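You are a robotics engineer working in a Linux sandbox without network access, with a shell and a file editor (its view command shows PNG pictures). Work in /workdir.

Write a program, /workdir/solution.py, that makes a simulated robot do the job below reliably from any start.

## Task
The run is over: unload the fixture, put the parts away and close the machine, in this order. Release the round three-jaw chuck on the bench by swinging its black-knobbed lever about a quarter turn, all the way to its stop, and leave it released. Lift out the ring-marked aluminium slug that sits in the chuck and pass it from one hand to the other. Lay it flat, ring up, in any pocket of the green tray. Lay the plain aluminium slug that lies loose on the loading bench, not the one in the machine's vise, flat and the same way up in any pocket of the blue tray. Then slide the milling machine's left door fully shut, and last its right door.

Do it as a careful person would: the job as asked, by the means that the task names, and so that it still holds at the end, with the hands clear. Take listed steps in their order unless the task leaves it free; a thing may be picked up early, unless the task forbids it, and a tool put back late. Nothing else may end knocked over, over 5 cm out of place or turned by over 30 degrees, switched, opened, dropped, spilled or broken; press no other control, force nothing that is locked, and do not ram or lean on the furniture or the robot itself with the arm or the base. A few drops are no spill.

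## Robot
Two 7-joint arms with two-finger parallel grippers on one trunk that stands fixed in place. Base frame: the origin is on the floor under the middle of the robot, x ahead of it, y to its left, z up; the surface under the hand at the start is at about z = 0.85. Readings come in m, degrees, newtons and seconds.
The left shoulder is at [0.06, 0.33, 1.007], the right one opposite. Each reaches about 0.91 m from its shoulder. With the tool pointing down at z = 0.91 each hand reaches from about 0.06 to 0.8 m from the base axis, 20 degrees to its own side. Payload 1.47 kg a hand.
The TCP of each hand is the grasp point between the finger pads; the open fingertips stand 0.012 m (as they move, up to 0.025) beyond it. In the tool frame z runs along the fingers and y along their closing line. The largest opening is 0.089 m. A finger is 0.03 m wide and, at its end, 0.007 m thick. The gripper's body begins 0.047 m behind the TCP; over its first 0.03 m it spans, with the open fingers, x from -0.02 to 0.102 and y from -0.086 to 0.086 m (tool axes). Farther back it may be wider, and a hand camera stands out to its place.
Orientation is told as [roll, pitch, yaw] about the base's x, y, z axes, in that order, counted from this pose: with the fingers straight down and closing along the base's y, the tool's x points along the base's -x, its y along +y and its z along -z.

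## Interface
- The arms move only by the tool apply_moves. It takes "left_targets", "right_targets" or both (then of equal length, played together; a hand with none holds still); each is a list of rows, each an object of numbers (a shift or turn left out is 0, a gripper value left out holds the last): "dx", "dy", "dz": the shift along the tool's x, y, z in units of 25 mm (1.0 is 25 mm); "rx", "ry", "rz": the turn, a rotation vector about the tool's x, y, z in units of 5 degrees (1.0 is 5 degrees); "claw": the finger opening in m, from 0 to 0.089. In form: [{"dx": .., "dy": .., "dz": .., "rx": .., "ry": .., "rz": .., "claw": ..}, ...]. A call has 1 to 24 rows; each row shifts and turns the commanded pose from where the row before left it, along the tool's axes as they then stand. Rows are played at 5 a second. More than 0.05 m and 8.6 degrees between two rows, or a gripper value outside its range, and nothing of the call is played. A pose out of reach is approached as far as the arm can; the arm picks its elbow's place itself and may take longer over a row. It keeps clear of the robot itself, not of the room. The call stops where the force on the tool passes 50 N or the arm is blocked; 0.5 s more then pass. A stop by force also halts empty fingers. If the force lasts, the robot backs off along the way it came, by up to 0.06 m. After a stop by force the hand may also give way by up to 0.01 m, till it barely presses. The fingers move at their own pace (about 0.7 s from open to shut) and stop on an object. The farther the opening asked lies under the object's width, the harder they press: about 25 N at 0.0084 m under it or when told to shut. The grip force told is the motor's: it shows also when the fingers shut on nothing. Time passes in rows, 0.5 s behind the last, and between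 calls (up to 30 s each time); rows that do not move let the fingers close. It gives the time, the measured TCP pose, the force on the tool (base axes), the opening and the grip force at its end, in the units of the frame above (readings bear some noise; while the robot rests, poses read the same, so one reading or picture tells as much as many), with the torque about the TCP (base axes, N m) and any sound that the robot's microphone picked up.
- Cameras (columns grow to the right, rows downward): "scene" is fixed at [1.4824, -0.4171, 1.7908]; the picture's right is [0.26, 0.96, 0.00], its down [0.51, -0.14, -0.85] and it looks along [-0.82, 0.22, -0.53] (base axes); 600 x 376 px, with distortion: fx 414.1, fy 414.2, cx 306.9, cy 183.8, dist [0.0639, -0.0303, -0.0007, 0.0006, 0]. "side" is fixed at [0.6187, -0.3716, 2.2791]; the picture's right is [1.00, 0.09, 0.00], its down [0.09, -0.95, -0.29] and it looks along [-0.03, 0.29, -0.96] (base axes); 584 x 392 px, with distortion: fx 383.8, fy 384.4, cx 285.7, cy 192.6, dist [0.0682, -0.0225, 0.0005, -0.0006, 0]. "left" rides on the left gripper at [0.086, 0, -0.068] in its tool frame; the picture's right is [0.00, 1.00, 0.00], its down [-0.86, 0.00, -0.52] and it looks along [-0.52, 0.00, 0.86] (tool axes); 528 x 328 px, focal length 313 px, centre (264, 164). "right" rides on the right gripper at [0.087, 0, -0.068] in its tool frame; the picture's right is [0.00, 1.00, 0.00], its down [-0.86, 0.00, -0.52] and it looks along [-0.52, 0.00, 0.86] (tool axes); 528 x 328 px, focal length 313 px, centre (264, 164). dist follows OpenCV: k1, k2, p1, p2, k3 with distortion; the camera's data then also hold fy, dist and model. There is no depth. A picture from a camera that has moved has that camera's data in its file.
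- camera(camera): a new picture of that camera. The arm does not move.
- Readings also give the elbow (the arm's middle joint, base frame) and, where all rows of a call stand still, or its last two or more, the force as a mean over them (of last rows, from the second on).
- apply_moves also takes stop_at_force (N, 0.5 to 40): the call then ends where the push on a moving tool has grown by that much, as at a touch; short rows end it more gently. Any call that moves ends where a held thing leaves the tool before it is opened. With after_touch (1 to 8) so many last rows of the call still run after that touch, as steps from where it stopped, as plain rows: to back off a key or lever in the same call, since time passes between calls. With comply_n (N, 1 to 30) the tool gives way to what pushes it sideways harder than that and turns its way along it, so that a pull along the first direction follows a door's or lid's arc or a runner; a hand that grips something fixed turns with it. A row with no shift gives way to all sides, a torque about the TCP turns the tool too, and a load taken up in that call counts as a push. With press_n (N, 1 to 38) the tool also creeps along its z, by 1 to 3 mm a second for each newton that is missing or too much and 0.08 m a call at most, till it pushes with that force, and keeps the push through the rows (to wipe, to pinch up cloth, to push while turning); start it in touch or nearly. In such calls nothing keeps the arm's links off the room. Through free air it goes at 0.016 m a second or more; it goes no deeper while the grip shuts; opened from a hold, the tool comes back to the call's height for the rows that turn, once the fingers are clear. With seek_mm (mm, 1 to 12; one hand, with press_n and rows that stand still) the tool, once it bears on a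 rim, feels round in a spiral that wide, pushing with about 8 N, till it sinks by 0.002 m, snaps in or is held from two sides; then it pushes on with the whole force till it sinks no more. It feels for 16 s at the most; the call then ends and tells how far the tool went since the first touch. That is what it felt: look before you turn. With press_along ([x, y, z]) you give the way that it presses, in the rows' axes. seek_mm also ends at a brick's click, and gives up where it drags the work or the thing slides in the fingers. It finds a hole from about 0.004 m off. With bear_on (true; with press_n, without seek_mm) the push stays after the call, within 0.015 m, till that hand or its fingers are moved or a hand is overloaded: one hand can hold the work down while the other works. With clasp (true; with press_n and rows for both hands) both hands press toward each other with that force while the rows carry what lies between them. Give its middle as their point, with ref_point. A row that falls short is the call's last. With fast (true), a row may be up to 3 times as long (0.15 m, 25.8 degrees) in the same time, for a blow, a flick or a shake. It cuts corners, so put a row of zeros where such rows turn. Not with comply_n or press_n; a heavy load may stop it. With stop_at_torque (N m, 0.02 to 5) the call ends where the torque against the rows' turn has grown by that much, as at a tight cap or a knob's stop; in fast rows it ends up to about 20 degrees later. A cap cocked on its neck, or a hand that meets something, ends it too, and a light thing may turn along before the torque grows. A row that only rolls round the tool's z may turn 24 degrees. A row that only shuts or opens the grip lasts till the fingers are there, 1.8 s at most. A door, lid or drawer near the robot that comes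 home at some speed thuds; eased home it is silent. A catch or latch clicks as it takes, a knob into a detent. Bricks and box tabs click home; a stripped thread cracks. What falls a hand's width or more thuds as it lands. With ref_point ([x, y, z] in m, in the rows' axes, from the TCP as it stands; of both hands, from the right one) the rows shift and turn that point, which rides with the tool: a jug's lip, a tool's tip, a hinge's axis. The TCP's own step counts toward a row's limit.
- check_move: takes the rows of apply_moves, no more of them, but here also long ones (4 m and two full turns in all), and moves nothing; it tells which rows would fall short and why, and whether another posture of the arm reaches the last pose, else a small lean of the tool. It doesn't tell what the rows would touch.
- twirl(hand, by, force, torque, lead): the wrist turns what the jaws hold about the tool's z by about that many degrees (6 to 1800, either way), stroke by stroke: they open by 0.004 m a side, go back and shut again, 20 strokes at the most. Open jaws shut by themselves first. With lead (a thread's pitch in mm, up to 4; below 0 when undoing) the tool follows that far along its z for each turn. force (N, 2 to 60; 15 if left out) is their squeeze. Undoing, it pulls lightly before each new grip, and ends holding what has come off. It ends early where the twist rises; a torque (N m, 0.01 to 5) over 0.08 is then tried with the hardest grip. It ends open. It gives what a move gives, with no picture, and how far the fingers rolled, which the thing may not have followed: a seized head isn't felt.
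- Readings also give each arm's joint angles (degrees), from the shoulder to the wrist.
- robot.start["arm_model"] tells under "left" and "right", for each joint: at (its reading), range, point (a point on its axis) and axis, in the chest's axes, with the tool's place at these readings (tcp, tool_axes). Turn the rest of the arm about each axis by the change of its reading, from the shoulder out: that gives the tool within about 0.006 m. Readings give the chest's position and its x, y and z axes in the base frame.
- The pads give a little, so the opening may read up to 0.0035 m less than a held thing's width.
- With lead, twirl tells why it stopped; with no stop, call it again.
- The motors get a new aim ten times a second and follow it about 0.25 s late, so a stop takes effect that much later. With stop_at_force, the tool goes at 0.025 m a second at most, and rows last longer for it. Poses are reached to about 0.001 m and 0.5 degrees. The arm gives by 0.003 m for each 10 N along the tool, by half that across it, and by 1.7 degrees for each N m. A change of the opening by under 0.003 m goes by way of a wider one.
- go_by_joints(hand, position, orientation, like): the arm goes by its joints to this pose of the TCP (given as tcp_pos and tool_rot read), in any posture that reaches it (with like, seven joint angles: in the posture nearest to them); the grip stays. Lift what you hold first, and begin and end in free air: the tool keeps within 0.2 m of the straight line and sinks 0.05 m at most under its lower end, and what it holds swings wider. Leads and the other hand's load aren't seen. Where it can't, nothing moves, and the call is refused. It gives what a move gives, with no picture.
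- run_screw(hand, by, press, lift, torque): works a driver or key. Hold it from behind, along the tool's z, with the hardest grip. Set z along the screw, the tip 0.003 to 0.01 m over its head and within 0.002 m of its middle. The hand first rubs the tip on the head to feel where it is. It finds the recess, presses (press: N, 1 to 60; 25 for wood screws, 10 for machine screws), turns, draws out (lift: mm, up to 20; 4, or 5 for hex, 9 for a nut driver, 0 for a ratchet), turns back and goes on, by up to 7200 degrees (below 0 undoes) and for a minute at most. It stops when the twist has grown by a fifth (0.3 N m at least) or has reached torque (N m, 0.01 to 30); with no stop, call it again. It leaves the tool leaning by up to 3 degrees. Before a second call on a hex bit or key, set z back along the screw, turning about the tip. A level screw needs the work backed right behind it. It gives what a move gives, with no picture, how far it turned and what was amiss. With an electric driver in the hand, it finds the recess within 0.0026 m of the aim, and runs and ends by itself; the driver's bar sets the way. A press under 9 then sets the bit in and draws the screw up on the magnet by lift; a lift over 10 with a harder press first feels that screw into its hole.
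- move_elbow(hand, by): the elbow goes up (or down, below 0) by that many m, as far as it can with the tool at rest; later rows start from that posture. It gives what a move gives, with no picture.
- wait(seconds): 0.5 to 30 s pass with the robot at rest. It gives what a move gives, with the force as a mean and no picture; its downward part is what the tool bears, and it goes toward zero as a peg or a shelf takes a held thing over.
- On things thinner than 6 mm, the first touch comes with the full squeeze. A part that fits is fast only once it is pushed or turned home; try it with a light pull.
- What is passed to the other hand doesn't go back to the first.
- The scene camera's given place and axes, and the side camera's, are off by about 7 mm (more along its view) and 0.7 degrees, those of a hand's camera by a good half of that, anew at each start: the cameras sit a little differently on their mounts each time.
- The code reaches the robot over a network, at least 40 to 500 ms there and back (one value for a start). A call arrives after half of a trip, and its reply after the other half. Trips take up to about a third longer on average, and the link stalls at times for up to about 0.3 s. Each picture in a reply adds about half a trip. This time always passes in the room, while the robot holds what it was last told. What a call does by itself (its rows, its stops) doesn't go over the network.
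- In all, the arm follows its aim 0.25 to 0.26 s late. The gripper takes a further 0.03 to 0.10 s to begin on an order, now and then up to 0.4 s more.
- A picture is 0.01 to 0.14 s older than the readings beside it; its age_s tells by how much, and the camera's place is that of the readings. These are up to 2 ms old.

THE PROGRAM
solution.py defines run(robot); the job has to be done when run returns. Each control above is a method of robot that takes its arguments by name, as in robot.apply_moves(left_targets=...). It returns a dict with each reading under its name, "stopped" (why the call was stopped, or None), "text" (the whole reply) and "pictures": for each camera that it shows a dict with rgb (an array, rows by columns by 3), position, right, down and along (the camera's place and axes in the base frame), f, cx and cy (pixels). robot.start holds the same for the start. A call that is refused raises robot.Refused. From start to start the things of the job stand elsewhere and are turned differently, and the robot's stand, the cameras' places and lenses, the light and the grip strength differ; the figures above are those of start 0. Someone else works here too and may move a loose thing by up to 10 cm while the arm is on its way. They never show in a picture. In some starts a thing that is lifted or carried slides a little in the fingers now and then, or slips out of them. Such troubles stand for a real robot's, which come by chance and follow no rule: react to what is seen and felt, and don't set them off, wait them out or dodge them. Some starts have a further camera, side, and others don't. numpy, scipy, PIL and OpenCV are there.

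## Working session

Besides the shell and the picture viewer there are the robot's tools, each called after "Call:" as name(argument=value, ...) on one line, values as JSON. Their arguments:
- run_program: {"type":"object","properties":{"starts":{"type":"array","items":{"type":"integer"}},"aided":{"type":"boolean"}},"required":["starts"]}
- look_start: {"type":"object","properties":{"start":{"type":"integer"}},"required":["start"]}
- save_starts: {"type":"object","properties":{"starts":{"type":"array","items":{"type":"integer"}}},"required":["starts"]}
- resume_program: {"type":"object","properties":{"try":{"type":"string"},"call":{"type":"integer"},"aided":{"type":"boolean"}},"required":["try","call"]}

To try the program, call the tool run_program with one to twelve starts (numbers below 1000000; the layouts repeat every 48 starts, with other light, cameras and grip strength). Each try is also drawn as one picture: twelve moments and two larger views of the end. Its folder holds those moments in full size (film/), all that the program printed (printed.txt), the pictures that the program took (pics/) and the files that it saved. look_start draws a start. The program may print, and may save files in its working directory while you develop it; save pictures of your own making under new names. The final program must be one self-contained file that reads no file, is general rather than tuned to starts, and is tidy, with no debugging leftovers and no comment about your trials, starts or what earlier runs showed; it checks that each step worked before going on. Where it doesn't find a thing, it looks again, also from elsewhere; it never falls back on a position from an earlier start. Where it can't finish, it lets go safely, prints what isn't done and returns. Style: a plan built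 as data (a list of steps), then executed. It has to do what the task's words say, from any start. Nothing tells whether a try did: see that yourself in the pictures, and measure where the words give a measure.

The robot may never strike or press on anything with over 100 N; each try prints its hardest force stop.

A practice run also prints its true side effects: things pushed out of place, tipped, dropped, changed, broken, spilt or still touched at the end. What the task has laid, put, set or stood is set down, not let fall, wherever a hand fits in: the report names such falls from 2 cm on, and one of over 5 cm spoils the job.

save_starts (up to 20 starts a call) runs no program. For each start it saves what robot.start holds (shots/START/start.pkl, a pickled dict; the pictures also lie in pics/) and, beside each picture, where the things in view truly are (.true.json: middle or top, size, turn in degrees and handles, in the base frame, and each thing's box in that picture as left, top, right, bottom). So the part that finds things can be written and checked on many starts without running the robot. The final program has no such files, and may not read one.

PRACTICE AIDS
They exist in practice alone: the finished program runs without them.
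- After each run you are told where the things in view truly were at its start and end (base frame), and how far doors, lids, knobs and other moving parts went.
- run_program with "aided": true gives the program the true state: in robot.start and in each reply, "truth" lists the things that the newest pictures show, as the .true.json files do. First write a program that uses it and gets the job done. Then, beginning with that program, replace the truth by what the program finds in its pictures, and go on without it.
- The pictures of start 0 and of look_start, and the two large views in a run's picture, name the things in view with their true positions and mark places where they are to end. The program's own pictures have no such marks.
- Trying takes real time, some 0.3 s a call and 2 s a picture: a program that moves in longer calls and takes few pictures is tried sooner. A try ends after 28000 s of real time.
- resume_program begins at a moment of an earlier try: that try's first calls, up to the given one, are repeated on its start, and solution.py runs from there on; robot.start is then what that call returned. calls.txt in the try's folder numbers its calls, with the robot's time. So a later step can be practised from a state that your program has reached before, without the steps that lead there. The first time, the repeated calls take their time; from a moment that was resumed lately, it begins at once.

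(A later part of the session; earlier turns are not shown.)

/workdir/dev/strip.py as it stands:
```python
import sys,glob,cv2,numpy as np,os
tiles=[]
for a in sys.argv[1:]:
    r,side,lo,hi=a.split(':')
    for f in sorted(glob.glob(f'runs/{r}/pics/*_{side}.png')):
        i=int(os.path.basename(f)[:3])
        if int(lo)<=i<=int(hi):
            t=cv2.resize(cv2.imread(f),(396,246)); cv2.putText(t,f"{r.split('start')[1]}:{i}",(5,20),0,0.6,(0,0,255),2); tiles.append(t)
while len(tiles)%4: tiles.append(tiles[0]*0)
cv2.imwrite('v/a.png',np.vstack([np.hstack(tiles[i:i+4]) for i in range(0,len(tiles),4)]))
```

View /workdir/v/a.png

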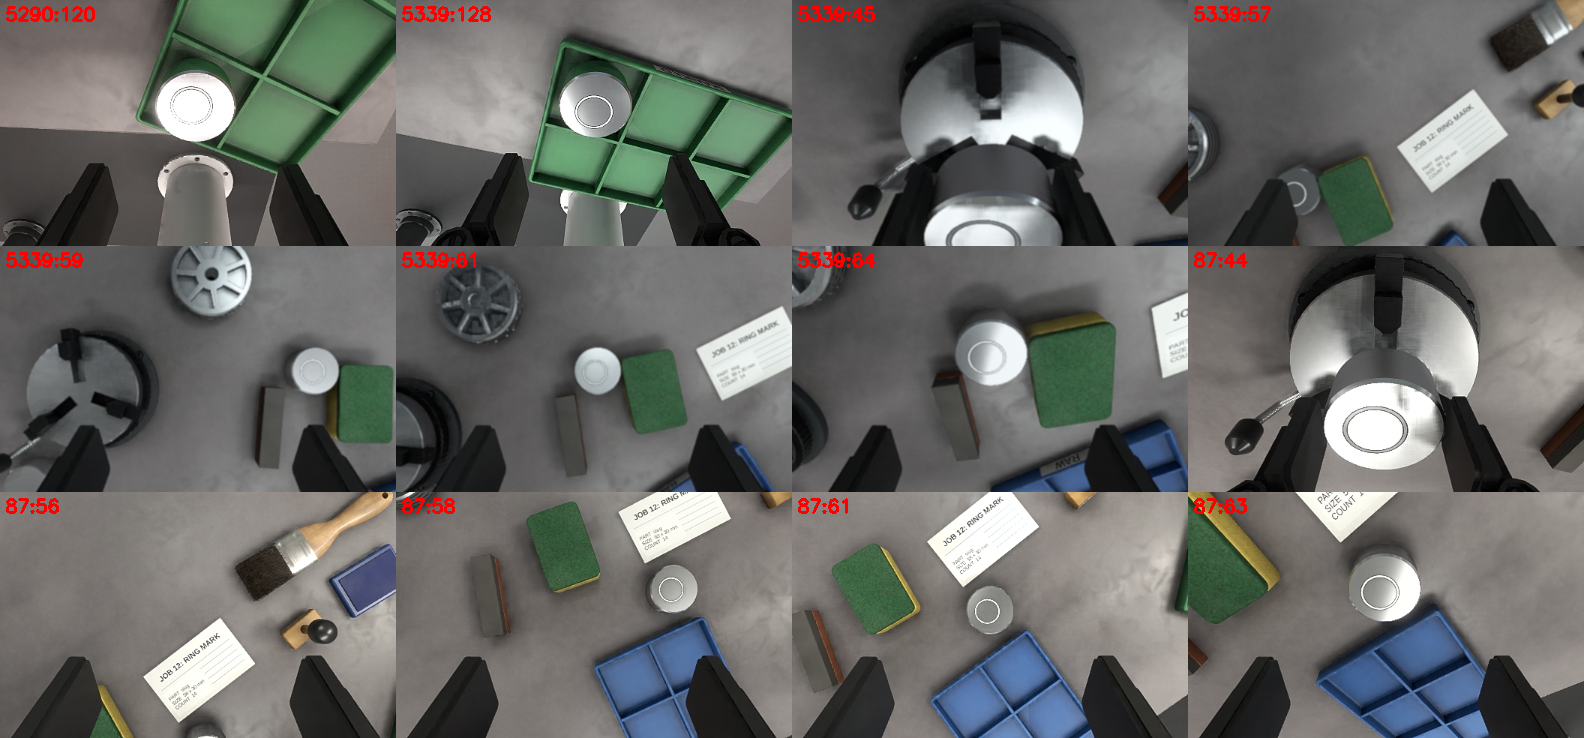

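Call:
run_program(starts=[9612,9661,9710,9759,9808,9857,9906,9955,10004,10053,10102,10151])

```text
start 9612: the program ran to its end; ended at 426 s after 188 calls; force stops 0; side effects: none; picture: runs/025_start9612/film.png
truly, at the start (base frame, m): chuck lever middle [0.539, 0.301, 0.896], turned to 90.3 degrees (shut 0.0, open 100.0); ring-marked aluminium slug middle [0.64, 0.36, 0.918], turned -90.0 degrees; done tray top [0.342, -0.248, 0.855], turned 95.0 degrees; round aluminium slug middle [0.48, 0.424, 0.865], turned 49.0 degrees; raw tray top [0.34, 0.097, 0.855], turned 47.0 degrees; left sliding door middle [0.969, 0.541, 1.372], slid to 0.353 (shut 0.0, open 0.353); right sliding door middle [0.969, -0.577, 1.372], slid to 0.353 (shut 0.0, open 0.353)
truly, at the end (base frame, m): chuck lever middle [0.582, 0.461, 0.896], turned to -0.0 degrees (shut 0.0, open 100.0); ring-marked aluminium slug middle [0.372, -0.172, 0.87], turned -57.0 degrees; done tray top [0.342, -0.248, 0.855], turned 95.0 degrees; round aluminium slug middle [0.365, 0.175, 0.87], turned 6.0 degrees; raw tray top [0.34, 0.097, 0.855], turned 47.0 degrees; left sliding door middle [0.969, 0.188, 1.372], slid to 0.0 (shut 0.0, open 0.353); right sliding door middle [0.969, -0.224, 1.372], slid to -0.0 (shut 0.0, open 0.353); green parts tray middle [0.342, -0.248, 0.859], turned 95.0 degrees; inspection stamp middle [0.525, -0.25, 0.885], turned -85.0 degrees; right chuck jaw middle [0.614, 0.315, 0.911], slid to -0.0 (shut 0.0, open 0.01); ink pad middle [0.525, -0.36, 0.856], turned -93.0 degrees; left chuck jaw middle [0.614, 0.405, 0.911], slid to -0.0 (shut 0.0, open 0.01); chip brush middle [0.61, -0.33, 0.858], turned 88.0 degrees; blue parts tray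 middle [0.34, 0.097, 0.859], turned 47.0 degrees; oilstone middle [0.555, 0.15, 0.862], turned -15.0 degrees; rear chuck jaw middle [0.692, 0.36, 0.911], slid to -0.0 (shut 0.0, open 0.01)
truly, parts that move: chuck lever turns from 0 (shut) to 100 (open) degrees: 90.3 at the start, -0 to 90.3 on the way, -0 at the end; left sliding door slides from 0 (shut) to 353 (open) mm: 353 at the start, -0 to 353 on the way, 0 at the end; right sliding door slides from 0 (shut) to 353 (open) mm: 353 at the start, -0 to 353 on the way, -0 at the end; right chuck jaw slides from 0 (shut) to 10 (open) mm: 7.9 at the start, -0 to 7.9 on the way, -0 at the end; left chuck jaw slides from 0 (shut) to 10 (open) mm: 7.9 at the start, -0 to 7.9 on the way, -0 at the end; rear chuck jaw slides from 0 (shut) to 10 (open) mm: 7.9 at the start, -0 to 7.9 on the way, -0 at the end; gauge plunger knob slides from 0 (shut) to 15 (open) mm: -0 at the start, -0 to -0 on the way, -0 at the end; air valve lever turns from 0 (shut) to 90 (open) degrees: 90 at the start, 90 to 90 on the way, 90 at the end
The job is done.

start 9661: the program ran to its end; ended at 378 s after 188 calls; force stops 0; side effects: none; picture: runs/025_start9661/film.png
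truly, at the start (base frame, m): chuck lever middle [0.539, 0.301, 0.896], turned to 90.3 degrees (shut 0.0, open 100.0); ring-marked aluminium slug middle [0.64, 0.36, 0.918], turned -90.0 degrees; done tray top [0.311, -0.309, 0.855], turned 88.0 degrees; round aluminium slug middle [0.397, 0.174, 0.865], turned -65.0 degrees; raw tray top [0.404, -0.051, 0.855], turned 92.0 degrees; left sliding door middle [0.969, 0.541, 1.372], slid to 0.353 (shut 0.0, open 0.353); right sliding door middle [0.969, -0.577, 1.372], slid to 0.353 (shut 0.0, open 0.353)
truly, at the end (base frame, m): chuck lever middle [0.582, 0.461, 0.896], turned to -0.0 degrees (shut 0.0, open 100.0); ring-marked aluminium slug middle [0.351, -0.237, 0.87], turned -78.0 degrees; done tray top [0.311, -0.309, 0.855], turned 88.0 degrees; round aluminium slug middle [0.366, 0.02, 0.87], turned -85.0 degrees; raw tray top [0.404, -0.051, 0.855], turned 92.0 degrees; left sliding door middle [0.969, 0.188, 1.372], slid to -0.0 (shut 0.0, open 0.353); right sliding door middle [0.969, -0.224, 1.372], slid to -0.0 (shut 0.0, open 0.353); green parts tray middle [0.311, -0.309, 0.859], turned 88.0 degrees; inspection stamp middle [0.525, -0.25, 0.885], turned -85.0 degrees; right chuck jaw middle [0.614, 0.315, 0.911], slid to -0.0 (shut 0.0, open 0.01); ink pad middle [0.525, -0.36, 0.856], turned -93.0 degrees; left chuck jaw middle [0.614, 0.405, 0.911], slid to -0.0 (shut 0.0, open 0.01); chip brush middle [0.61, -0.33, 0.858], turned 88.0 degrees; oilstone middle [0.555, 0.15, 0.862], turned -15.0 degrees; rear chuck jaw middle [0.692, 0.36, 0.911], slid to -0.0 (shut 0.0, open 0.01)
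truly, parts that move: chuck lever turns from 0 (shut) to 100 (open) degrees: 90.3 at the start, -0 to 90.3 on the way, -0 at the end; left sliding door slides from 0 (shut) to 353 (open) mm: 353 at the start, -0 to 353 on the way, -0 at the end; right sliding door slides from 0 (shut) to 353 (open) mm: 353 at the start, -0 to 353 on the way, -0 at the end; right chuck jaw slides from 0 (shut) to 10 (open) mm: 7.9 at the start, -0 to 7.9 on the way, -0 at the end; left chuck jaw slides from 0 (shut) to 10 (open) mm: 7.9 at the start, -0 to 7.9 on the way, -0 at the end; rear chuck jaw slides from 0 (shut) to 10 (open) mm: 7.9 at the start, -0 to 7.9 on the way, -0 at the end; gauge plunger knob slides from 0 (shut) to 15 (open) mm: -0 at the start, -0 to -0 on the way, -0 at the end; air valve lever turns from 0 (shut) to 90 (open) degrees: 90 at the start, 90 to 90 on the way, 90 at the end
The job is done.

start 9710: the program ran to its end; ended at 355 s after 188 calls; force stops 0; side effects: none; picture: runs/025_start9710/film.png
truly, at the start (base frame, m): chuck lever middle [0.539, 0.301, 0.896], turned to 90.3 degrees (shut 0.0, open 100.0); ring-marked aluminium slug middle [0.64, 0.36, 0.918], turned -90.0 degrees; done tray top [0.339, -0.372, 0.855], turned -12.0 degrees; round aluminium slug middle [0.49, 0.326, 0.865], turned 166.0 degrees; raw tray top [0.355, 0.164, 0.855], turned 177.0 degrees; left sliding door middle [0.969, 0.541, 1.372], slid to 0.353 (shut 0.0, open 0.353); right sliding door middle [0.969, -0.577, 1.372], slid to 0.353 (shut 0.0, open 0.353)
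truly, at the end (base frame, m): chuck lever middle [0.582, 0.461, 0.896], turned to -0.0 degrees (shut 0.0, open 100.0); ring-marked aluminium slug middle [0.421, -0.349, 0.87], turned -125.0 degrees; done tray top [0.339, -0.372, 0.855], turned -12.0 degrees; round aluminium slug middle [0.431, 0.197, 0.87], turned 147.0 degrees; raw tray top [0.355, 0.164, 0.855], turned 177.0 degrees; left sliding door middle [0.969, 0.188, 1.372], slid to -0.0 (shut 0.0, open 0.353); right sliding door middle [0.969, -0.224, 1.372], slid to -0.0 (shut 0.0, open 0.353); green parts tray middle [0.339, -0.372, 0.859], turned -12.0 degrees; inspection stamp middle [0.525, -0.25, 0.885], turned -85.0 degrees; right chuck jaw middle [0.614, 0.315, 0.911], slid to -0.0 (shut 0.0, open 0.01); ink pad middle [0.525, -0.36, 0.856], turned -93.0 degrees; left chuck jaw middle [0.614, 0.405, 0.911], slid to -0.0 (shut 0.0, open 0.01); blue parts tray middle [0.355, 0.164, 0.859], turned 177.0 degrees; chip brush middle [0.61, -0.33, 0.858], turned 88.0 degrees; oilstone middle [0.555, 0.15, 0.862], turned -15.0 degrees; rear chuck jaw middle [0.692, 0.36, 0.911], slid to -0.0 (shut 0.0, open 0.01)
truly, parts that move: chuck lever turns from 0 (shut) to 100 (open) degrees: 90.3 at the start, -0 to 90.3 on the way, -0 at the end; left sliding door slides from 0 (shut) to 353 (open) mm: 353 at the start, -0 to 353 on the way, -0 at the end; right sliding door slides from 0 (shut) to 353 (open) mm: 353 at the start, -0 to 353 on the way, -0 at the end; right chuck jaw slides from 0 (shut) to 10 (open) mm: 7.9 at the start, -0 to 7.9 on the way, -0 at the end; left chuck jaw slides from 0 (shut) to 10 (open) mm: 7.9 at the start, -0 to 7.9 on the way, -0 at the end; rear chuck jaw slides from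 0 (shut) to 10 (open) mm: 7.9 at the start, -0 to 7.9 on the way, -0 at the end; gauge plunger knob slides from 0 (shut) to 15 (open) mm: -0 at the start, -0 to -0 on the way, -0 at the end; air valve lever turns from 0 (shut) to 90 (open) degrees: 90 at the start, 90 to 90 on the way, 90 at the end
The job is done.

start 9759: the program ran to its end; ended at 506 s after 227 calls; force stops 0; side effects: none; picture: runs/025_start9759/film.png
truly, at the start (base frame, m): chuck lever middle [0.539, 0.301, 0.896], turned to 90.3 degrees (shut 0.0, open 100.0); ring-marked aluminium slug middle [0.64, 0.36, 0.918], turned -90.0 degrees; done tray top [0.318, -0.346, 0.855], turned -52.0 degrees; round aluminium slug middle [0.3, 0.245, 0.865], turned 62.0 degrees; raw tray top [0.336, 0.065, 0.855], turned 86.0 degrees; left sliding door middle [0.969, 0.541, 1.372], slid to 0.353 (shut 0.0, open 0.353); right sliding door middle [0.969, -0.577, 1.372], slid to 0.353 (shut 0.0, open 0.353)
truly, at the end (base frame, m): chuck lever middle [0.582, 0.461, 0.896], turned to -0.0 degrees (shut 0.0, open 100.0); ring-marked aluminium slug middle [0.347, -0.322, 0.87], turned -86.0 degrees; done tray top [0.318, -0.346, 0.855], turned -52.0 degrees; round aluminium slug middle [0.304, 0.143, 0.87], turned 75.0 degrees; raw tray top [0.335, 0.065, 0.855], turned 87.0 degrees; left sliding door middle [0.969, 0.188, 1.372], slid to 0.0 (shut 0.0, open 0.353); right sliding door middle [0.969, -0.224, 1.372], slid to -0.0 (shut 0.0, open 0.353); green parts tray middle [0.318, -0.346, 0.859], turned -52.0 degrees; inspection stamp middle [0.525, -0.25, 0.885], turned -85.0 degrees; right chuck jaw middle [0.614, 0.315, 0.911], slid to -0.0 (shut 0.0, open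 0.01); ink pad middle [0.525, -0.36, 0.856], turned -93.0 degrees; left chuck jaw middle [0.614, 0.405, 0.911], slid to -0.0 (shut 0.0, open 0.01); chip brush middle [0.61, -0.33, 0.858], turned 88.0 degrees; oilstone middle [0.555, 0.15, 0.862], turned -15.0 degrees; rear chuck jaw middle [0.692, 0.36, 0.911], slid to -0.0 (shut 0.0, open 0.01)
truly, parts that move: chuck lever turns from 0 (shut) to 100 (open) degrees: 90.3 at the start, -0 to 90.3 on the way, -0 at the end; left sliding door slides from 0 (shut) to 353 (open) mm: 353 at the start, -0 to 353 on the way, 0 at the end; right sliding door slides from 0 (shut) to 353 (open) mm: 353 at the start, -0 to 353 on the way, -0 at the end; right chuck jaw slides from 0 (shut) to 10 (open) mm: 7.9 at the start, -0 to 7.9 on the way, -0 at the end; left chuck jaw slides from 0 (shut) to 10 (open) mm: 7.9 at the start, -0 to 7.9 on the way, -0 at the end; rear chuck jaw slides from 0 (shut) to 10 (open) mm: 7.9 at the start, -0 to 7.9 on the way, -0 at the end; gauge plunger knob slides from 0 (shut) to 15 (open) mm: -0 at the start, -0 to -0 on the way, -0 at the end; air valve lever turns from 0 (shut) to 90 (open) degrees: 90 at the start, 90 to 90 on the way, 90 at the end
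Trying again: the plain slug does not lie as it should.
Trying again: the plain slug left the left hand.
The job is done.

start 9808: the program ran to its end; ended at 358 s after 187 calls; force stops 0; side effects: none; picture: runs/025_start9808/film.png
truly, at the start (base frame, m): chuck lever middle [0.539, 0.401, 0.896], turned to 90.3 degrees (shut 0.0, open 100.0); ring-marked aluminium slug middle [0.64, 0.46, 0.918], turned -90.0 degrees; done tray top [0.354, -0.118, 0.855], turned -83.0 degrees; round aluminium slug middle [0.53, 0.362, 0.865], turned 113.0 degrees; raw tray top [0.328, 0.269, 0.855], turned 130.0 degrees; left sliding door middle [0.969, 0.641, 1.372], slid to 0.353 (shut 0.0, open 0.353); right sliding door middle [0.969, -0.476, 1.372], slid to 0.353 (shut 0.0, open 0.353)
truly, at the end (base frame, m): chuck lever middle [0.582, 0.561, 0.896], turned to -0.0 degrees (shut 0.0, open 100.0); ring-marked aluminium slug middle [0.383, -0.037, 0.87], turned -77.0 degrees; done tray top [0.354, -0.118, 0.855], turned -83.0 degrees; round aluminium slug middle [0.405, 0.234, 0.87], turned 83.0 degrees; raw tray top [0.328, 0.269, 0.855], turned 130.0 degrees; left sliding door middle [0.969, 0.288, 1.372], slid to -0.0 (shut 0.0, open 0.353); right sliding door middle [0.969, -0.123, 1.372], slid to 0.0 (shut 0.0, open 0.353); blue parts tray middle [0.328, 0.269, 0.859], turned 130.0 degrees; right chuck jaw middle [0.614, 0.415, 0.911], slid to -0.0 (shut 0.0, open 0.01); ink pad middle [0.525, -0.26, 0.856], turned -93.0 degrees; oilstone middle [0.555, 0.25, 0.862], turned -15.0 degrees; inspection stamp middle [0.525, -0.15, 0.885], turned -85.0 degrees; left chuck jaw middle [0.614, 0.505, 0.911], slid to -0.0 (shut 0.0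, open 0.01); green parts tray middle [0.354, -0.118, 0.859], turned -83.0 degrees
truly, parts that move: chuck lever turns from 0 (shut) to 100 (open) degrees: 90.3 at the start, -0 to 90.3 on the way, -0 at the end; left sliding door slides from 0 (shut) to 353 (open) mm: 353 at the start, -0 to 353 on the way, -0 at the end; right sliding door slides from 0 (shut) to 353 (open) mm: 353 at the start, -0 to 353 on the way, 0 at the end; right chuck jaw slides from 0 (shut) to 10 (open) mm: 7.9 at the start, -0 to 7.9 on the way, -0 at the end; left chuck jaw slides from 0 (shut) to 10 (open) mm: 7.9 at the start, -0 to 7.9 on the way, -0 at the end; rear chuck jaw slides from 0 (shut) to 10 (open) mm: 7.9 at the start, -0 to 7.9 on the way, -0 at the end; gauge plunger knob slides from 0 (shut) to 15 (open) mm: -0 at the start, -0 to -0 on the way, -0 at the end; clamp drawer slides from 0 (shut) to 380 (open) mm: 0 at the start, 0 to 0 on the way, 0 at the end
The job is done.

start 9857: the program ran to its end; ended at 391 s after 186 calls; force stops 0; side effects: none; picture: runs/025_start9857/film.png
truly, at the start (base frame, m): chuck lever middle [0.539, 0.301, 0.896], turned to 90.3 degrees (shut 0.0, open 100.0); ring-marked aluminium slug middle [0.64, 0.36, 0.918], turned -90.0 degrees; done tray top [0.36, -0.156, 0.855], turned -130.0 degrees; round aluminium slug middle [0.382, 0.468, 0.865], turned -96.0 degrees; raw tray top [0.356, 0.265, 0.855], turned 64.0 degrees; left sliding door middle [0.969, 0.541, 1.372], slid to 0.353 (shut 0.0, open 0.353); right sliding door middle [0.969, -0.577, 1.372], slid to 0.353 (shut 0.0, open 0.353)
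truly, at the end (base frame, m): chuck lever middle [0.582, 0.461, 0.896], turned to -0.0 degrees (shut 0.0, open 100.0); ring-marked aluminium slug middle [0.437, -0.121, 0.87], turned -81.0 degrees; done tray top [0.36, -0.156, 0.855], turned -130.0 degrees; round aluminium slug middle [0.355, 0.349, 0.87], turned -116.0 degrees; raw tray top [0.356, 0.265, 0.855], turned 64.0 degrees; left sliding door middle [0.969, 0.188, 1.372], slid to 0.0 (shut 0.0, open 0.353); right sliding door middle [0.969, -0.224, 1.372], slid to -0.0 (shut 0.0, open 0.353); blue parts tray middle [0.356, 0.265, 0.859], turned 64.0 degrees; inspection stamp middle [0.525, -0.25, 0.885], turned -85.0 degrees; right chuck jaw middle [0.614, 0.315, 0.911], slid to -0.0 (shut 0.0, open 0.01); ink pad middle [0.525, -0.36, 0.856], turned -93.0 degrees; left chuck jaw middle [0.614, 0.405, 0.911], slid to -0.0 (shut 0.0, open 0.01); green parts tray middle [0.36, -0.156, 0.859], turned -130.0 degrees; chip brush middle [0.61, -0.33, 0.858], turned 88.0 degrees; oilstone middle [0.555, 0.15, 0.862], turned -15.0 degrees; rear chuck jaw middle [0.692, 0.36, 0.911], slid to -0.0 (shut 0.0, open 0.01)
truly, parts that move: chuck lever turns from 0 (shut) to 100 (open) degrees: 90.3 at the start, -0 to 90.3 on the way, -0 at the end; left sliding door slides from 0 (shut) to 353 (open) mm: 353 at the start, -0 to 353 on the way, 0 at the end; right sliding door slides from 0 (shut) to 353 (open) mm: 353 at the start, -0 to 353 on the way, -0 at the end; right chuck jaw slides from 0 (shut) to 10 (open) mm: 7.9 at the start, -0 to 7.9 on the way, -0 at the end; left chuck jaw slides from 0 (shut) to 10 (open) mm: 7.9 at the start, -0 to 7.9 on the way, -0 at the end; rear chuck jaw slides from 0 (shut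) to 10 (open) mm: 7.9 at the start, -0 to 7.9 on the way, -0 at the end; gauge plunger knob slides from 0 (shut) to 15 (open) mm: -0 at the start, -0 to -0 on the way, -0 at the end; air valve lever turns from 0 (shut) to 90 (open) degrees: 90 at the start, 90 to 90 on the way, 90 at the end
The job is done.

start 9906: the program ran to its end; ended at 440 s after 185 calls; force stops 0; side effects: none; picture: runs/025_start9906/film.png
truly, at the start (base frame, m): chuck lever middle [0.539, 0.251, 0.896], turned to 90.3 degrees (shut 0.0, open 100.0); ring-marked aluminium slug middle [0.64, 0.31, 0.918], turned -90.0 degrees; done tray top [0.322, -0.336, 0.855], turned -114.0 degrees; round aluminium slug middle [0.272, 0.32, 0.865], turned 129.0 degrees; raw tray top [0.348, 0.077, 0.855], turned -8.0 degrees; left sliding door middle [0.969, 0.491, 1.372], slid to 0.353 (shut 0.0, open 0.353); right sliding door middle [0.969, -0.627, 1.372], slid to 0.353 (shut 0.0, open 0.353)
truly, at the end (base frame, m): chuck lever middle [0.582, 0.411, 0.896], turned to -0.0 degrees (shut 0.0, open 100.0); ring-marked aluminium slug middle [0.389, -0.284, 0.87], turned -98.0 degrees; done tray top [0.322, -0.336, 0.855], turned -114.0 degrees; round aluminium slug middle [0.281, 0.125, 0.87], turned 88.0 degrees; raw tray top [0.348, 0.077, 0.855], turned -8.0 degrees; left sliding door middle [0.969, 0.138, 1.372], slid to -0.0 (shut 0.0, open 0.353); right sliding door middle [0.969, -0.274, 1.372], slid to -0.0 (shut 0.0, open 0.353); green parts tray middle [0.322, -0.336, 0.859], turned -114.0 degrees; inspection stamp middle [0.525, -0.3, 0.885], turned -85.0 degrees; left chuck jaw middle [0.614, 0.355, 0.911], slid to -0.0 (shut 0.0, open 0.01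); right chuck jaw middle [0.614, 0.265, 0.911], slid to -0.0 (shut 0.0, open 0.01); ink pad middle [0.525, -0.41, 0.856], turned -93.0 degrees; chip brush middle [0.61, -0.38, 0.858], turned 88.0 degrees; rear chuck jaw middle [0.692, 0.31, 0.911], slid to -0.0 (shut 0.0, open 0.01); job card middle [0.555, -0.16, 0.851], turned -87.0 degrees
truly, parts that move: chuck lever turns from 0 (shut) to 100 (open) degrees: 90.3 at the start, -0 to 90.3 on the way, -0 at the end; left sliding door slides from 0 (shut) to 353 (open) mm: 353 at the start, -0 to 353 on the way, -0 at the end; right sliding door slides from 0 (shut) to 353 (open) mm: 353 at the start, -0 to 353 on the way, -0 at the end; left chuck jaw slides from 0 (shut) to 10 (open) mm: 7.9 at the start, -0 to 7.9 on the way, -0 at the end; right chuck jaw slides from 0 (shut) to 10 (open) mm: 7.9 at the start, -0 to 7.9 on the way, -0 at the end; rear chuck jaw slides from 0 (shut) to 10 (open) mm: 7.9 at the start, -0 to 7.9 on the way, -0 at the end; gauge plunger knob slides from 0 (shut) to 15 (open) mm: -0 at the start, -0 to -0 on the way, -0 at the end; air valve lever turns from 0 (shut) to 90 (open) degrees: 90 at the start, 90 to 90 on the way, 90 at the end
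The job is done.

start 9955: the program ran to its end; ended at 355 s after 189 calls; force stops 0; side effects: none; picture: runs/025_start9955/film.png
truly, at the start (base frame, m): chuck lever middle [0.539, 0.301, 0.896], turned to 90.3 degrees (shut 0.0, open 100.0); ring-marked aluminium slug middle [0.64, 0.36, 0.918], turned -90.0 degrees; done tray top [0.368, -0.233, 0.855], turned 86.0 degrees; round aluminium slug middle [0.417, 0.461, 0.865], turned -98.0 degrees; raw tray top [0.325, 0.012, 0.855], turned 2.0 degrees; left sliding door middle [0.969, 0.541, 1.372], slid to 0.353 (shut 0.0, open 0.353); right sliding door middle [0.969, -0.577, 1.372], slid to 0.353 (shut 0.0, open 0.353)
truly, at the end (base frame, m): chuck lever middle [0.582, 0.461, 0.896], turned to -0.0 degrees (shut 0.0, open 100.0); ring-marked aluminium slug middle [0.411, -0.162, 0.87], turned -81.0 degrees; done tray top [0.368, -0.233, 0.855], turned 86.0 degrees; round aluminium slug middle [0.398, 0.052, 0.87], turned -158.0 degrees; raw tray top [0.325, 0.012, 0.855], turned 2.0 degrees; left sliding door middle [0.969, 0.188, 1.372], slid to -0.0 (shut 0.0, open 0.353); right sliding door middle [0.969, -0.224, 1.372], slid to -0.0 (shut 0.0, open 0.353); green parts tray middle [0.368, -0.233, 0.859], turned 86.0 degrees; inspection stamp middle [0.525, -0.25, 0.885], turned -85.0 degrees; right chuck jaw middle [0.614, 0.315, 0.911], slid to -0.0 (shut 0.0, open 0.01); ink pad middle [0.525, -0.36, 0.856], turned -93.0 degrees; left chuck jaw middle [0.614, 0.405, 0.911], slid to -0.0 (shut 0.0, open 0.01); chip brush middle [0.61, -0.33, 0.858], turned 88.0 degrees; oilstone middle [0.555, 0.15, 0.862], turned -15.0 degrees; rear chuck jaw middle [0.692,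 0.36, 0.911], slid to -0.0 (shut 0.0, open 0.01)
truly, parts that move: chuck lever turns from 0 (shut) to 100 (open) degrees: 90.3 at the start, -0 to 90.3 on the way, -0 at the end; left sliding door slides from 0 (shut) to 353 (open) mm: 353 at the start, -0 to 353 on the way, -0 at the end; right sliding door slides from 0 (shut) to 353 (open) mm: 353 at the start, -0 to 353 on the way, -0 at the end; right chuck jaw slides from 0 (shut) to 10 (open) mm: 7.9 at the start, -0 to 7.9 on the way, -0 at the end; left chuck jaw slides from 0 (shut) to 10 (open) mm: 7.9 at the start, -0 to 7.9 on the way, -0 at the end; rear chuck jaw slides from 0 (shut) to 10 (open) mm: 7.9 at the start, -0 to 7.9 on the way, -0 at the end; gauge plunger knob slides from 0 (shut) to 15 (open) mm: -0 at the start, -0 to -0 on the way, -0 at the end; tool drawer slides from 0 (shut) to 380 (open) mm: 0 at the start, 0 to 0 on the way, 0 at the end
The job is done.

start 10004: the program ran to its end; ended at 362 s after 186 calls; force stops 0; side effects: none; picture: runs/025_start10004/film.png
truly, at the start (base frame, m): chuck lever middle [0.539, 0.301, 0.896], turned to 90.3 degrees (shut 0.0, open 100.0); ring-marked aluminium slug middle [0.64, 0.36, 0.918], turned -90.0 degrees; done tray top [0.343, -0.236, 0.855], turned 34.0 degrees; round aluminium slug middle [0.469, 0.32, 0.865], turned 38.0 degrees; raw tray top [0.354, 0.055, 0.855], turned -19.0 degrees; left sliding door middle [0.969, 0.541, 1.372], slid to 0.353 (shut 0.0, open 0.353); right sliding door middle [0.969, -0.577, 1.372], slid to 0.353 (shut 0.0, open 0.353)
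truly, at the end (base frame, m): chuck lever middle [0.582, 0.461, 0.896], turned to -0.0 degrees (shut 0.0, open 100.0); ring-marked aluminium slug middle [0.425, -0.225, 0.87], turned -90.0 degrees; done tray top [0.343, -0.236, 0.855], turned 34.0 degrees; round aluminium slug middle [0.366, 0.091, 0.87], turned 2.0 degrees; raw tray top [0.354, 0.055, 0.855], turned -19.0 degrees; left sliding door middle [0.969, 0.188, 1.372], slid to 0.0 (shut 0.0, open 0.353); right sliding door middle [0.969, -0.224, 1.372], slid to -0.0 (shut 0.0, open 0.353); green parts tray middle [0.343, -0.236, 0.859], turned 34.0 degrees; inspection stamp middle [0.525, -0.25, 0.885], turned -85.0 degrees; right chuck jaw middle [0.614, 0.315, 0.911], slid to -0.0 (shut 0.0, open 0.01); ink pad middle [0.525, -0.36, 0.856], turned -93.0 degrees; left chuck jaw middle [0.614, 0.405, 0.911], slid to -0.0 (shut 0.0, open 0.01); chip brush middle [0.61, -0.33, 0.858], turned 88.0 degrees; oilstone middle [0.555, 0.15, 0.862], turned -15.0 degrees; rear chuck jaw middle [0.692, 0.36, 0.911], slid to -0.0 (shut 0.0, open 0.01)
truly, parts that move: chuck lever turns from 0 (shut) to 100 (open) degrees: 90.3 at the start, -0 to 90.3 on the way, -0 at the end; left sliding door slides from 0 (shut) to 353 (open) mm: 353 at the start, -0 to 353 on the way, 0 at the end; right sliding door slides from 0 (shut) to 353 (open) mm: 353 at the start, -0 to 353 on the way, -0 at the end; right chuck jaw slides from 0 (shut) to 10 (open) mm: 7.9 at the start, -0 to 7.9 on the way, -0 at the end; left chuck jaw slides from 0 (shut) to 10 (open) mm: 7.9 at the start, -0 to 7.9 on the way, -0 at the end; rear chuck jaw slides from 0 (shut) to 10 (open) mm: 7.9 at the start, -0 to 7.9 on the way, -0 at the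 end; gauge plunger knob slides from 0 (shut) to 15 (open) mm: -0 at the start, -0 to -0 on the way, -0 at the end; air valve lever turns from 0 (shut) to 90 (open) degrees: 90 at the start, 90 to 90 on the way, 90 at the end
The job is done.

start 10053: the program ran to its end; ended at 376 s after 189 calls; force stops 0; side effects: none; picture: runs/025_start10053/film.png
truly, at the start (base frame, m): chuck lever middle [0.539, 0.301, 0.896], turned to 90.3 degrees (shut 0.0, open 100.0); ring-marked aluminium slug middle [0.64, 0.36, 0.918], turned -90.0 degrees; done tray top [0.368, -0.291, 0.855], turned -86.0 degrees; round aluminium slug middle [0.338, 0.448, 0.865], turned 78.0 degrees; raw tray top [0.342, 0.003, 0.855], turned 168.0 degrees; left sliding door middle [0.969, 0.541, 1.372], slid to 0.353 (shut 0.0, open 0.353); right sliding door middle [0.969, -0.577, 1.372], slid to 0.353 (shut 0.0, open 0.353)
truly, at the end (base frame, m): chuck lever middle [0.582, 0.461, 0.896], turned to -0.0 degrees (shut 0.0, open 100.0); ring-marked aluminium slug middle [0.401, -0.215, 0.87], turned -77.0 degrees; done tray top [0.368, -0.291, 0.855], turned -86.0 degrees; round aluminium slug middle [0.279, 0.054, 0.87], turned 4.0 degrees; raw tray top [0.342, 0.003, 0.855], turned 168.0 degrees; left sliding door middle [0.969, 0.188, 1.372], slid to -0.0 (shut 0.0, open 0.353); right sliding door middle [0.969, -0.224, 1.372], slid to 0.0 (shut 0.0, open 0.353); green parts tray middle [0.368, -0.291, 0.859], turned -86.0 degrees; inspection stamp middle [0.525, -0.25, 0.885], turned -85.0 degrees; right chuck jaw middle [0.614, 0.315, 0.911], slid to -0.0 (shut 0.0, open 0.01); ink pad middle [0.525, -0.36, 0.856], turned -93.0 degrees; left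 chuck jaw middle [0.614, 0.405, 0.911], slid to -0.0 (shut 0.0, open 0.01); chip brush middle [0.61, -0.33, 0.858], turned 88.0 degrees; oilstone middle [0.555, 0.15, 0.862], turned -15.0 degrees; rear chuck jaw middle [0.692, 0.36, 0.911], slid to -0.0 (shut 0.0, open 0.01)
truly, parts that move: chuck lever turns from 0 (shut) to 100 (open) degrees: 90.3 at the start, -0 to 90.3 on the way, -0 at the end; left sliding door slides from 0 (shut) to 353 (open) mm: 353 at the start, -0 to 353 on the way, -0 at the end; right sliding door slides from 0 (shut) to 353 (open) mm: 353 at the start, -0 to 353 on the way, 0 at the end; right chuck jaw slides from 0 (shut) to 10 (open) mm: 7.9 at the start, -0 to 7.9 on the way, -0 at the end; left chuck jaw slides from 0 (shut) to 10 (open) mm: 7.9 at the start, -0 to 7.9 on the way, -0 at the end; rear chuck jaw slides from 0 (shut) to 10 (open) mm: 7.9 at the start, -0 to 7.9 on the way, -0 at the end; gauge plunger knob slides from 0 (shut) to 15 (open) mm: -0 at the start, -0 to -0 on the way, -0 at the end; air valve lever turns from 0 (shut) to 90 (open) degrees: 90 at the start, 90 to 90 on the way, 90 at the end
The job is done.

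start 10102: the program ran to its end; ended at 468 s after 219 calls; force stops 0; side effects: none; picture: runs/025_start10102/film.png
truly, at the start (base frame, m): chuck lever middle [0.539, 0.401, 0.896], turned to 90.3 degrees (shut 0.0, open 100.0); ring-marked aluminium slug middle [0.64, 0.46, 0.918], turned -90.0 degrees; done tray top [0.349, -0.202, 0.855], turned -77.0 degrees; round aluminium slug middle [0.363, 0.608, 0.865], turned -68.0 degrees; raw tray top [0.365, 0.272, 0.855], turned 173.0 degrees; left sliding door middle [0.969, 0.641, 1.372], slid to 0.353 (shut 0.0, open 0.353); right sliding door middle [0.969, -0.476, 1.372], slid to 0.353 (shut 0.0, open 0.353)
truly, at the end (base frame, m): chuck lever middle [0.582, 0.561, 0.896], turned to -0.0 degrees (shut 0.0, open 100.0); ring-marked aluminium slug middle [0.369, -0.12, 0.87], turned -97.0 degrees; done tray top [0.349, -0.202, 0.855], turned -77.0 degrees; round aluminium slug middle [0.298, 0.317, 0.87], turned -113.0 degrees; raw tray top [0.365, 0.272, 0.855], turned 173.0 degrees; left sliding door middle [0.969, 0.288, 1.372], slid to -0.0 (shut 0.0, open 0.353); right sliding door middle [0.969, -0.123, 1.372], slid to 0.0 (shut 0.0, open 0.353); blue parts tray middle [0.365, 0.272, 0.859], turned 173.0 degrees; green parts tray middle [0.349, -0.202, 0.859], turned -77.0 degrees; right chuck jaw middle [0.614, 0.415, 0.911], slid to -0.0 (shut 0.0, open 0.01); ink pad middle [0.525, -0.26, 0.856], turned -93.0 degrees; oilstone middle [0.555, 0.25, 0.862], turned -15.0 degrees; inspection stamp middle [0.525, -0.15, 0.885], turned -85.0 degrees; left chuck jaw middle [0.614, 0.505, 0.911], slid to -0.0 (shut 0.0, open 0.01); chip brush middle [0.61, -0.23, 0.858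], turned 88.0 degrees
truly, parts that move: chuck lever turns from 0 (shut) to 100 (open) degrees: 90.3 at the start, -0 to 90.3 on the way, -0 at the end; left sliding door slides from 0 (shut) to 353 (open) mm: 353 at the start, -0 to 353 on the way, -0 at the end; right sliding door slides from 0 (shut) to 353 (open) mm: 353 at the start, -0 to 353 on the way, 0 at the end; right chuck jaw slides from 0 (shut) to 10 (open) mm: 7.9 at the start, -0 to 7.9 on the way, -0 at the end; left chuck jaw slides from 0 (shut) to 10 (open) mm: 7.9 at the start, -0 to 7.9 on the way, -0 at the end; rear chuck jaw slides from 0 (shut) to 10 (open) mm: 7.9 at the start, -0 to 7.9 on the way, -0 at the end; gauge plunger knob slides from 0 (shut) to 15 (open) mm: -0 at the start, -0 to -0 on the way, -0 at the end; tool drawer slides from 0 (shut) to 380 (open) mm: 0 at the start, 0 to 0 on the way, 0 at the end
Trying again: the ring-marked slug left the right hand.
Trying again: the right hand did not get hold of the ring-marked slug.
The job is done.

start 10151: the program ran to its end; ended at 367 s after 186 calls; force stops 0; side effects: none; picture: runs/025_start10151/film.png
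truly, at the start (base frame, m): chuck lever middle [0.539, 0.301, 0.896], turned to 90.3 degrees (shut 0.0, open 100.0); ring-marked aluminium slug middle [0.64, 0.36, 0.918], turned -90.0 degrees; done tray top [0.349, -0.292, 0.855], turned 55.0 degrees; round aluminium slug middle [0.41, 0.395, 0.865], turned 89.0 degrees; raw tray top [0.33, 0.128, 0.855], turned 129.0 degrees; left sliding door middle [0.969, 0.541, 1.372], slid to 0.353 (shut 0.0, open 0.353); right sliding door middle [0.969, -0.577, 1.372], slid to 0.353 (shut 0.0, open 0.353)
truly, at the end (base frame, m): chuck lever middle [0.582, 0.461, 0.896], turned to -0.0 degrees (shut 0.0, open 100.0); ring-marked aluminium slug middle [0.423, -0.253, 0.87], turned -49.0 degrees; done tray top [0.349, -0.292, 0.855], turned 55.0 degrees; round aluminium slug middle [0.313, 0.209, 0.87], turned 53.0 degrees; raw tray top [0.33, 0.128, 0.855], turned 129.0 degrees; left sliding door middle [0.969, 0.188, 1.372], slid to 0.0 (shut 0.0, open 0.353); right sliding door middle [0.969, -0.224, 1.372], slid to -0.0 (shut 0.0, open 0.353); green parts tray middle [0.349, -0.292, 0.859], turned 55.0 degrees; inspection stamp middle [0.525, -0.25, 0.885], turned -85.0 degrees; right chuck jaw middle [0.614, 0.315, 0.911], slid to -0.0 (shut 0.0, open 0.01); ink pad middle [0.525, -0.36, 0.856], turned -93.0 degrees; left chuck jaw middle [0.614, 0.405, 0.911], slid to -0.0 (shut 0.0, open 0.01); blue parts tray middle [0.33, 0.128, 0.859], turned 129.0 degrees; chip brush middle [0.61, -0.33, 0.858], turned 88.0 degrees; oilstone middle [0.555, 0.15, 0.862], turned -15.0 degrees; rear chuck jaw middle [0.692, 0.36, 0.911], slid to -0.0 (shut 0.0, open 0.01)
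truly, parts that move: chuck lever turns from 0 (shut) to 100 (open) degrees: 90.3 at the start, -0 to 90.3 on the way, -0 at the end; left sliding door slides from 0 (shut) to 353 (open) mm: 353 at the start, -0 to 353 on the way, 0 at the end; right sliding door slides from 0 (shut) to 353 (open) mm: 353 at the start, -0 to 353 on the way, -0 at the end; right chuck jaw slides from 0 (shut) to 10 (open) mm: 7.9 at the start, -0 to 7.9 on the way, -0 at the end; left chuck jaw slides from 0 (shut) to 10 (open) mm: 7.9 at the start, -0 to 7.9 on the way, -0 at the end; rear chuck jaw slides from 0 (shut) to 10 (open) mm: 7.9 at the start, -0 to 7.9 on the way, -0 at the end; gauge plunger knob slides from 0 (shut) to 15 (open) mm: -0 at the start, -0 to -0 on the way, -0 at the end; air valve lever turns from 0 (shut) to 90 (open) degrees: 90 at the start, 90 to 90 on the way, 90 at the end
The job is done.
```

```bash
cd /workdir && python dev/strip.py 025_start9759:left:105:182; ls runs/025_start9759/pics | grep png | sed 's/.png//;s/_left/l/;s/_right/r/' | tr '\n' ' '
```

```text
000l 000r 000_scene 000_side 001l 002r 004l 007r 010l 012l 024l 031l 034l 037l 045l 053l 075r 079r 081r 089r 093r 096r 099r 104r 110l 112l 114l 122l 124l 126l 130l 134l 140l 142l 144l 157l 159l 162l 168l 171l 173l 176l 180l 185l 187l 189l 192l 195l 197l 205r 207r 209r 212r 214r 217r 
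```

View /workdir/v/a.png

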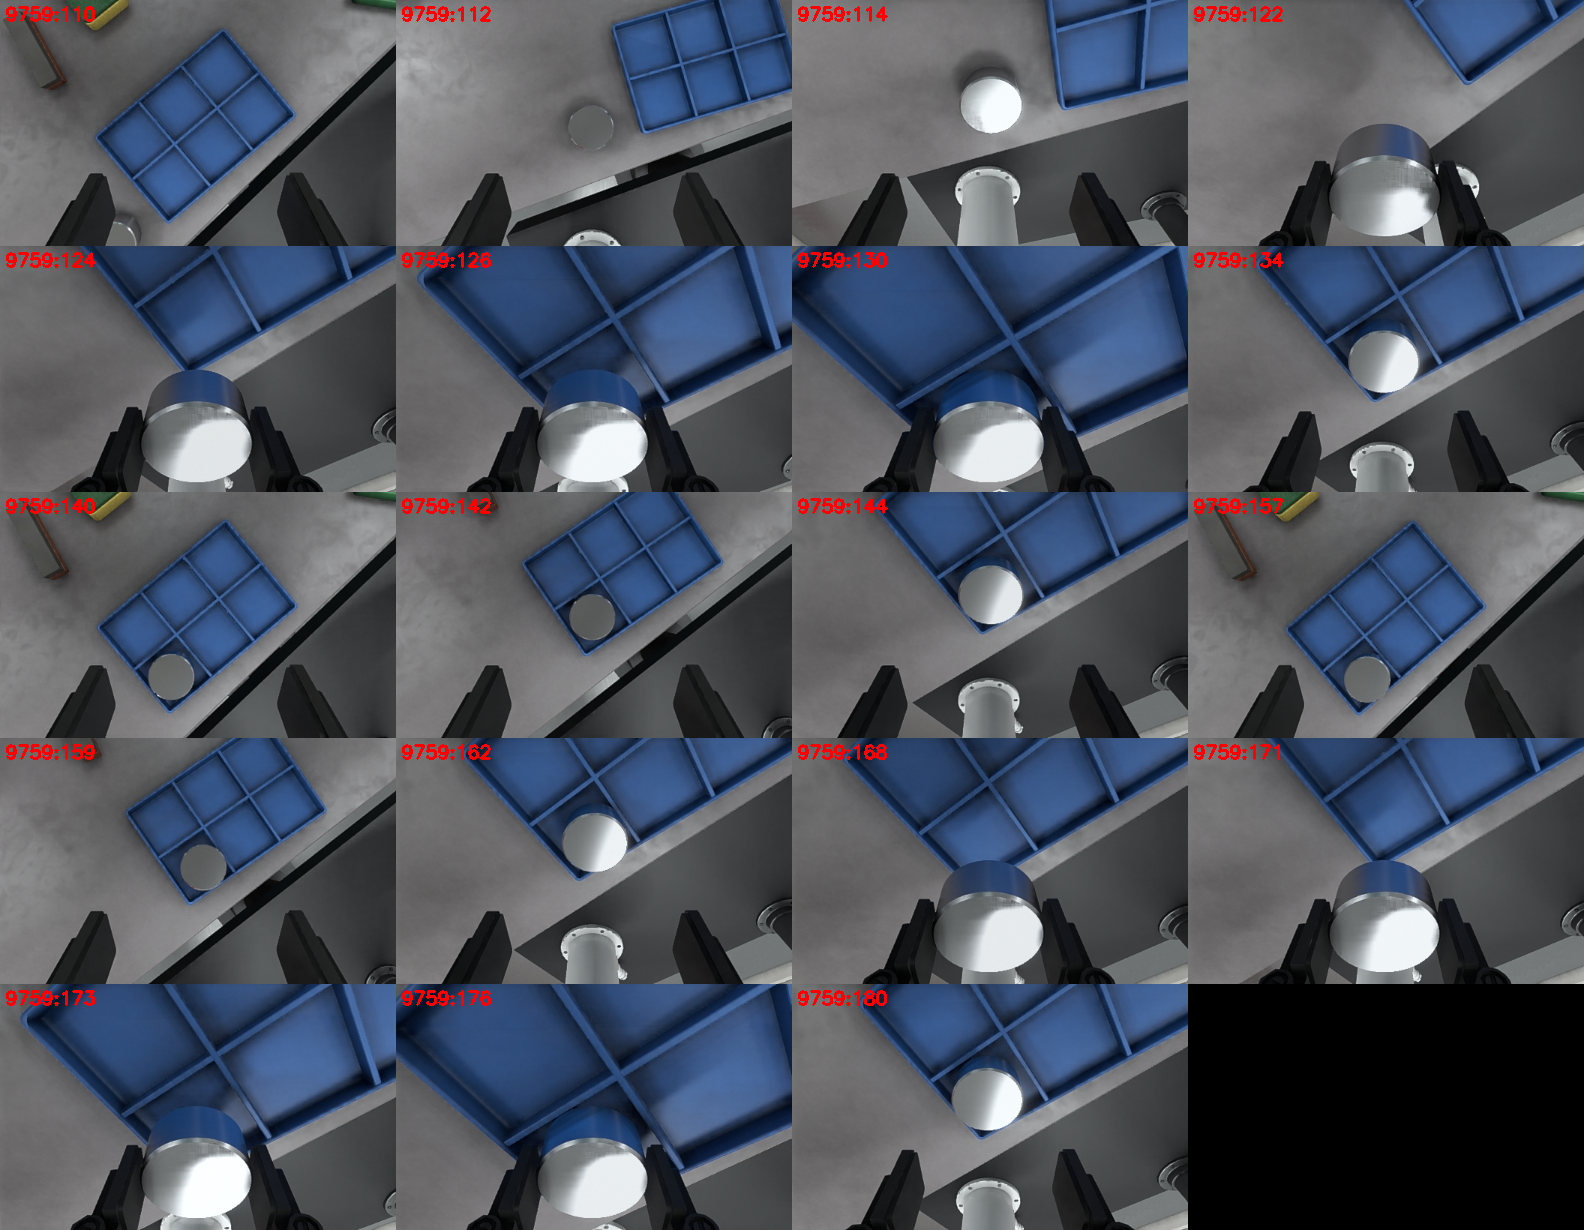

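```bash
cd /workdir && cat runs/025_start9759/pics/134_left.json; echo; cat runs/025_start9759/pics/000_left.json; echo; cat dev/lib.py
```

```text
{"position": [0.373, 0.0909, 1.0439], "right": [-0.6018, -0.7987, 0.0038], "down": [-0.6855, 0.5189, 0.5107], "along": [-0.4099, 0.3047, -0.8597], "f": 313.1, "cx": 264.0, "cy": 164.0, "age_s": 0.043}
{"position": [0.1752, 0.185, 1.3835], "right": [0.0007, 1.0, 0.0014], "down": [0.8553, -0.0014, 0.518], "along": [0.518, 0.0008, -0.8553], "f": 313.1, "cx": 264.0, "cy": 164.0, "age_s": 0.037}
import sys,glob,pickle,json,numpy as np,cv2
sys.path.insert(0,'/workdir')
from tools import load,montage
from dev.base import rpy2R
np.set_printoptions(precision=2,suppress=True,linewidth=200)
exec(''.join(open(f).read() for f in sorted(glob.glob('/workdir/src/*.py'))))
MOUNT0=np.zeros(4)
def start_view(s,h,mount=MOUNT0,d=None):
    d=d or load(s)[0]
    return View(d['pictures'][h],np.array(d[h+'_tcp_pos']),rpy2R(d[h+'_tool_rot']),d[h+'_gripper_width'],mount,colour_cast(d['pictures'][h]))
def draw(v,pts=(),scale=1,crop=None,gamma=0.7):
    im=(255*np.clip(v.rgb/255,0,1)**gamma).astype(np.uint8)[:,:,::-1].copy()
    im=cv2.resize(im,None,fx=scale,fy=scale,interpolation=cv2.INTER_CUBIC)
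    for i,P in enumerate(pts):
        for u in v.project(np.asarray(P,float).reshape(-1,3))*scale:
            if abs(u).max()<1e4: cv2.circle(im,(int(u[0]),int(u[1])),1,[(0,0,255),(0,255,0),(255,0,255),(0,255,255)][i%4],-1 if scale>1 else 0)
    if crop: im=im[crop[1]*scale:crop[3]*scale,crop[0]*scale:crop[2]*scale]
    return im
def run_data(folder):
    D=pickle.load(open(folder+'/data.pkl','rb'))
    for d in D['data']:
        d['shot'][0]['rgb']=cv2.imdecode(d['shot'][0]['rgb'],1); d['mount']=D['mount'][d['hand']]; d['cast']=D['cast'][d['hand']]
    return D['data']
def V(d): return View(*d['shot'],d['mount'],d['cast'])
RING='ring-marked aluminium slug'; PLAIN='round aluminium slug'
def note(*a): pass
```

Call:
save_starts(starts=[9759])

```text
shots/9759: start.pkl, pics/000_scene.true.json, pics/000_right.true.json, pics/000_left.true.json, pics/000_side.true.json
```

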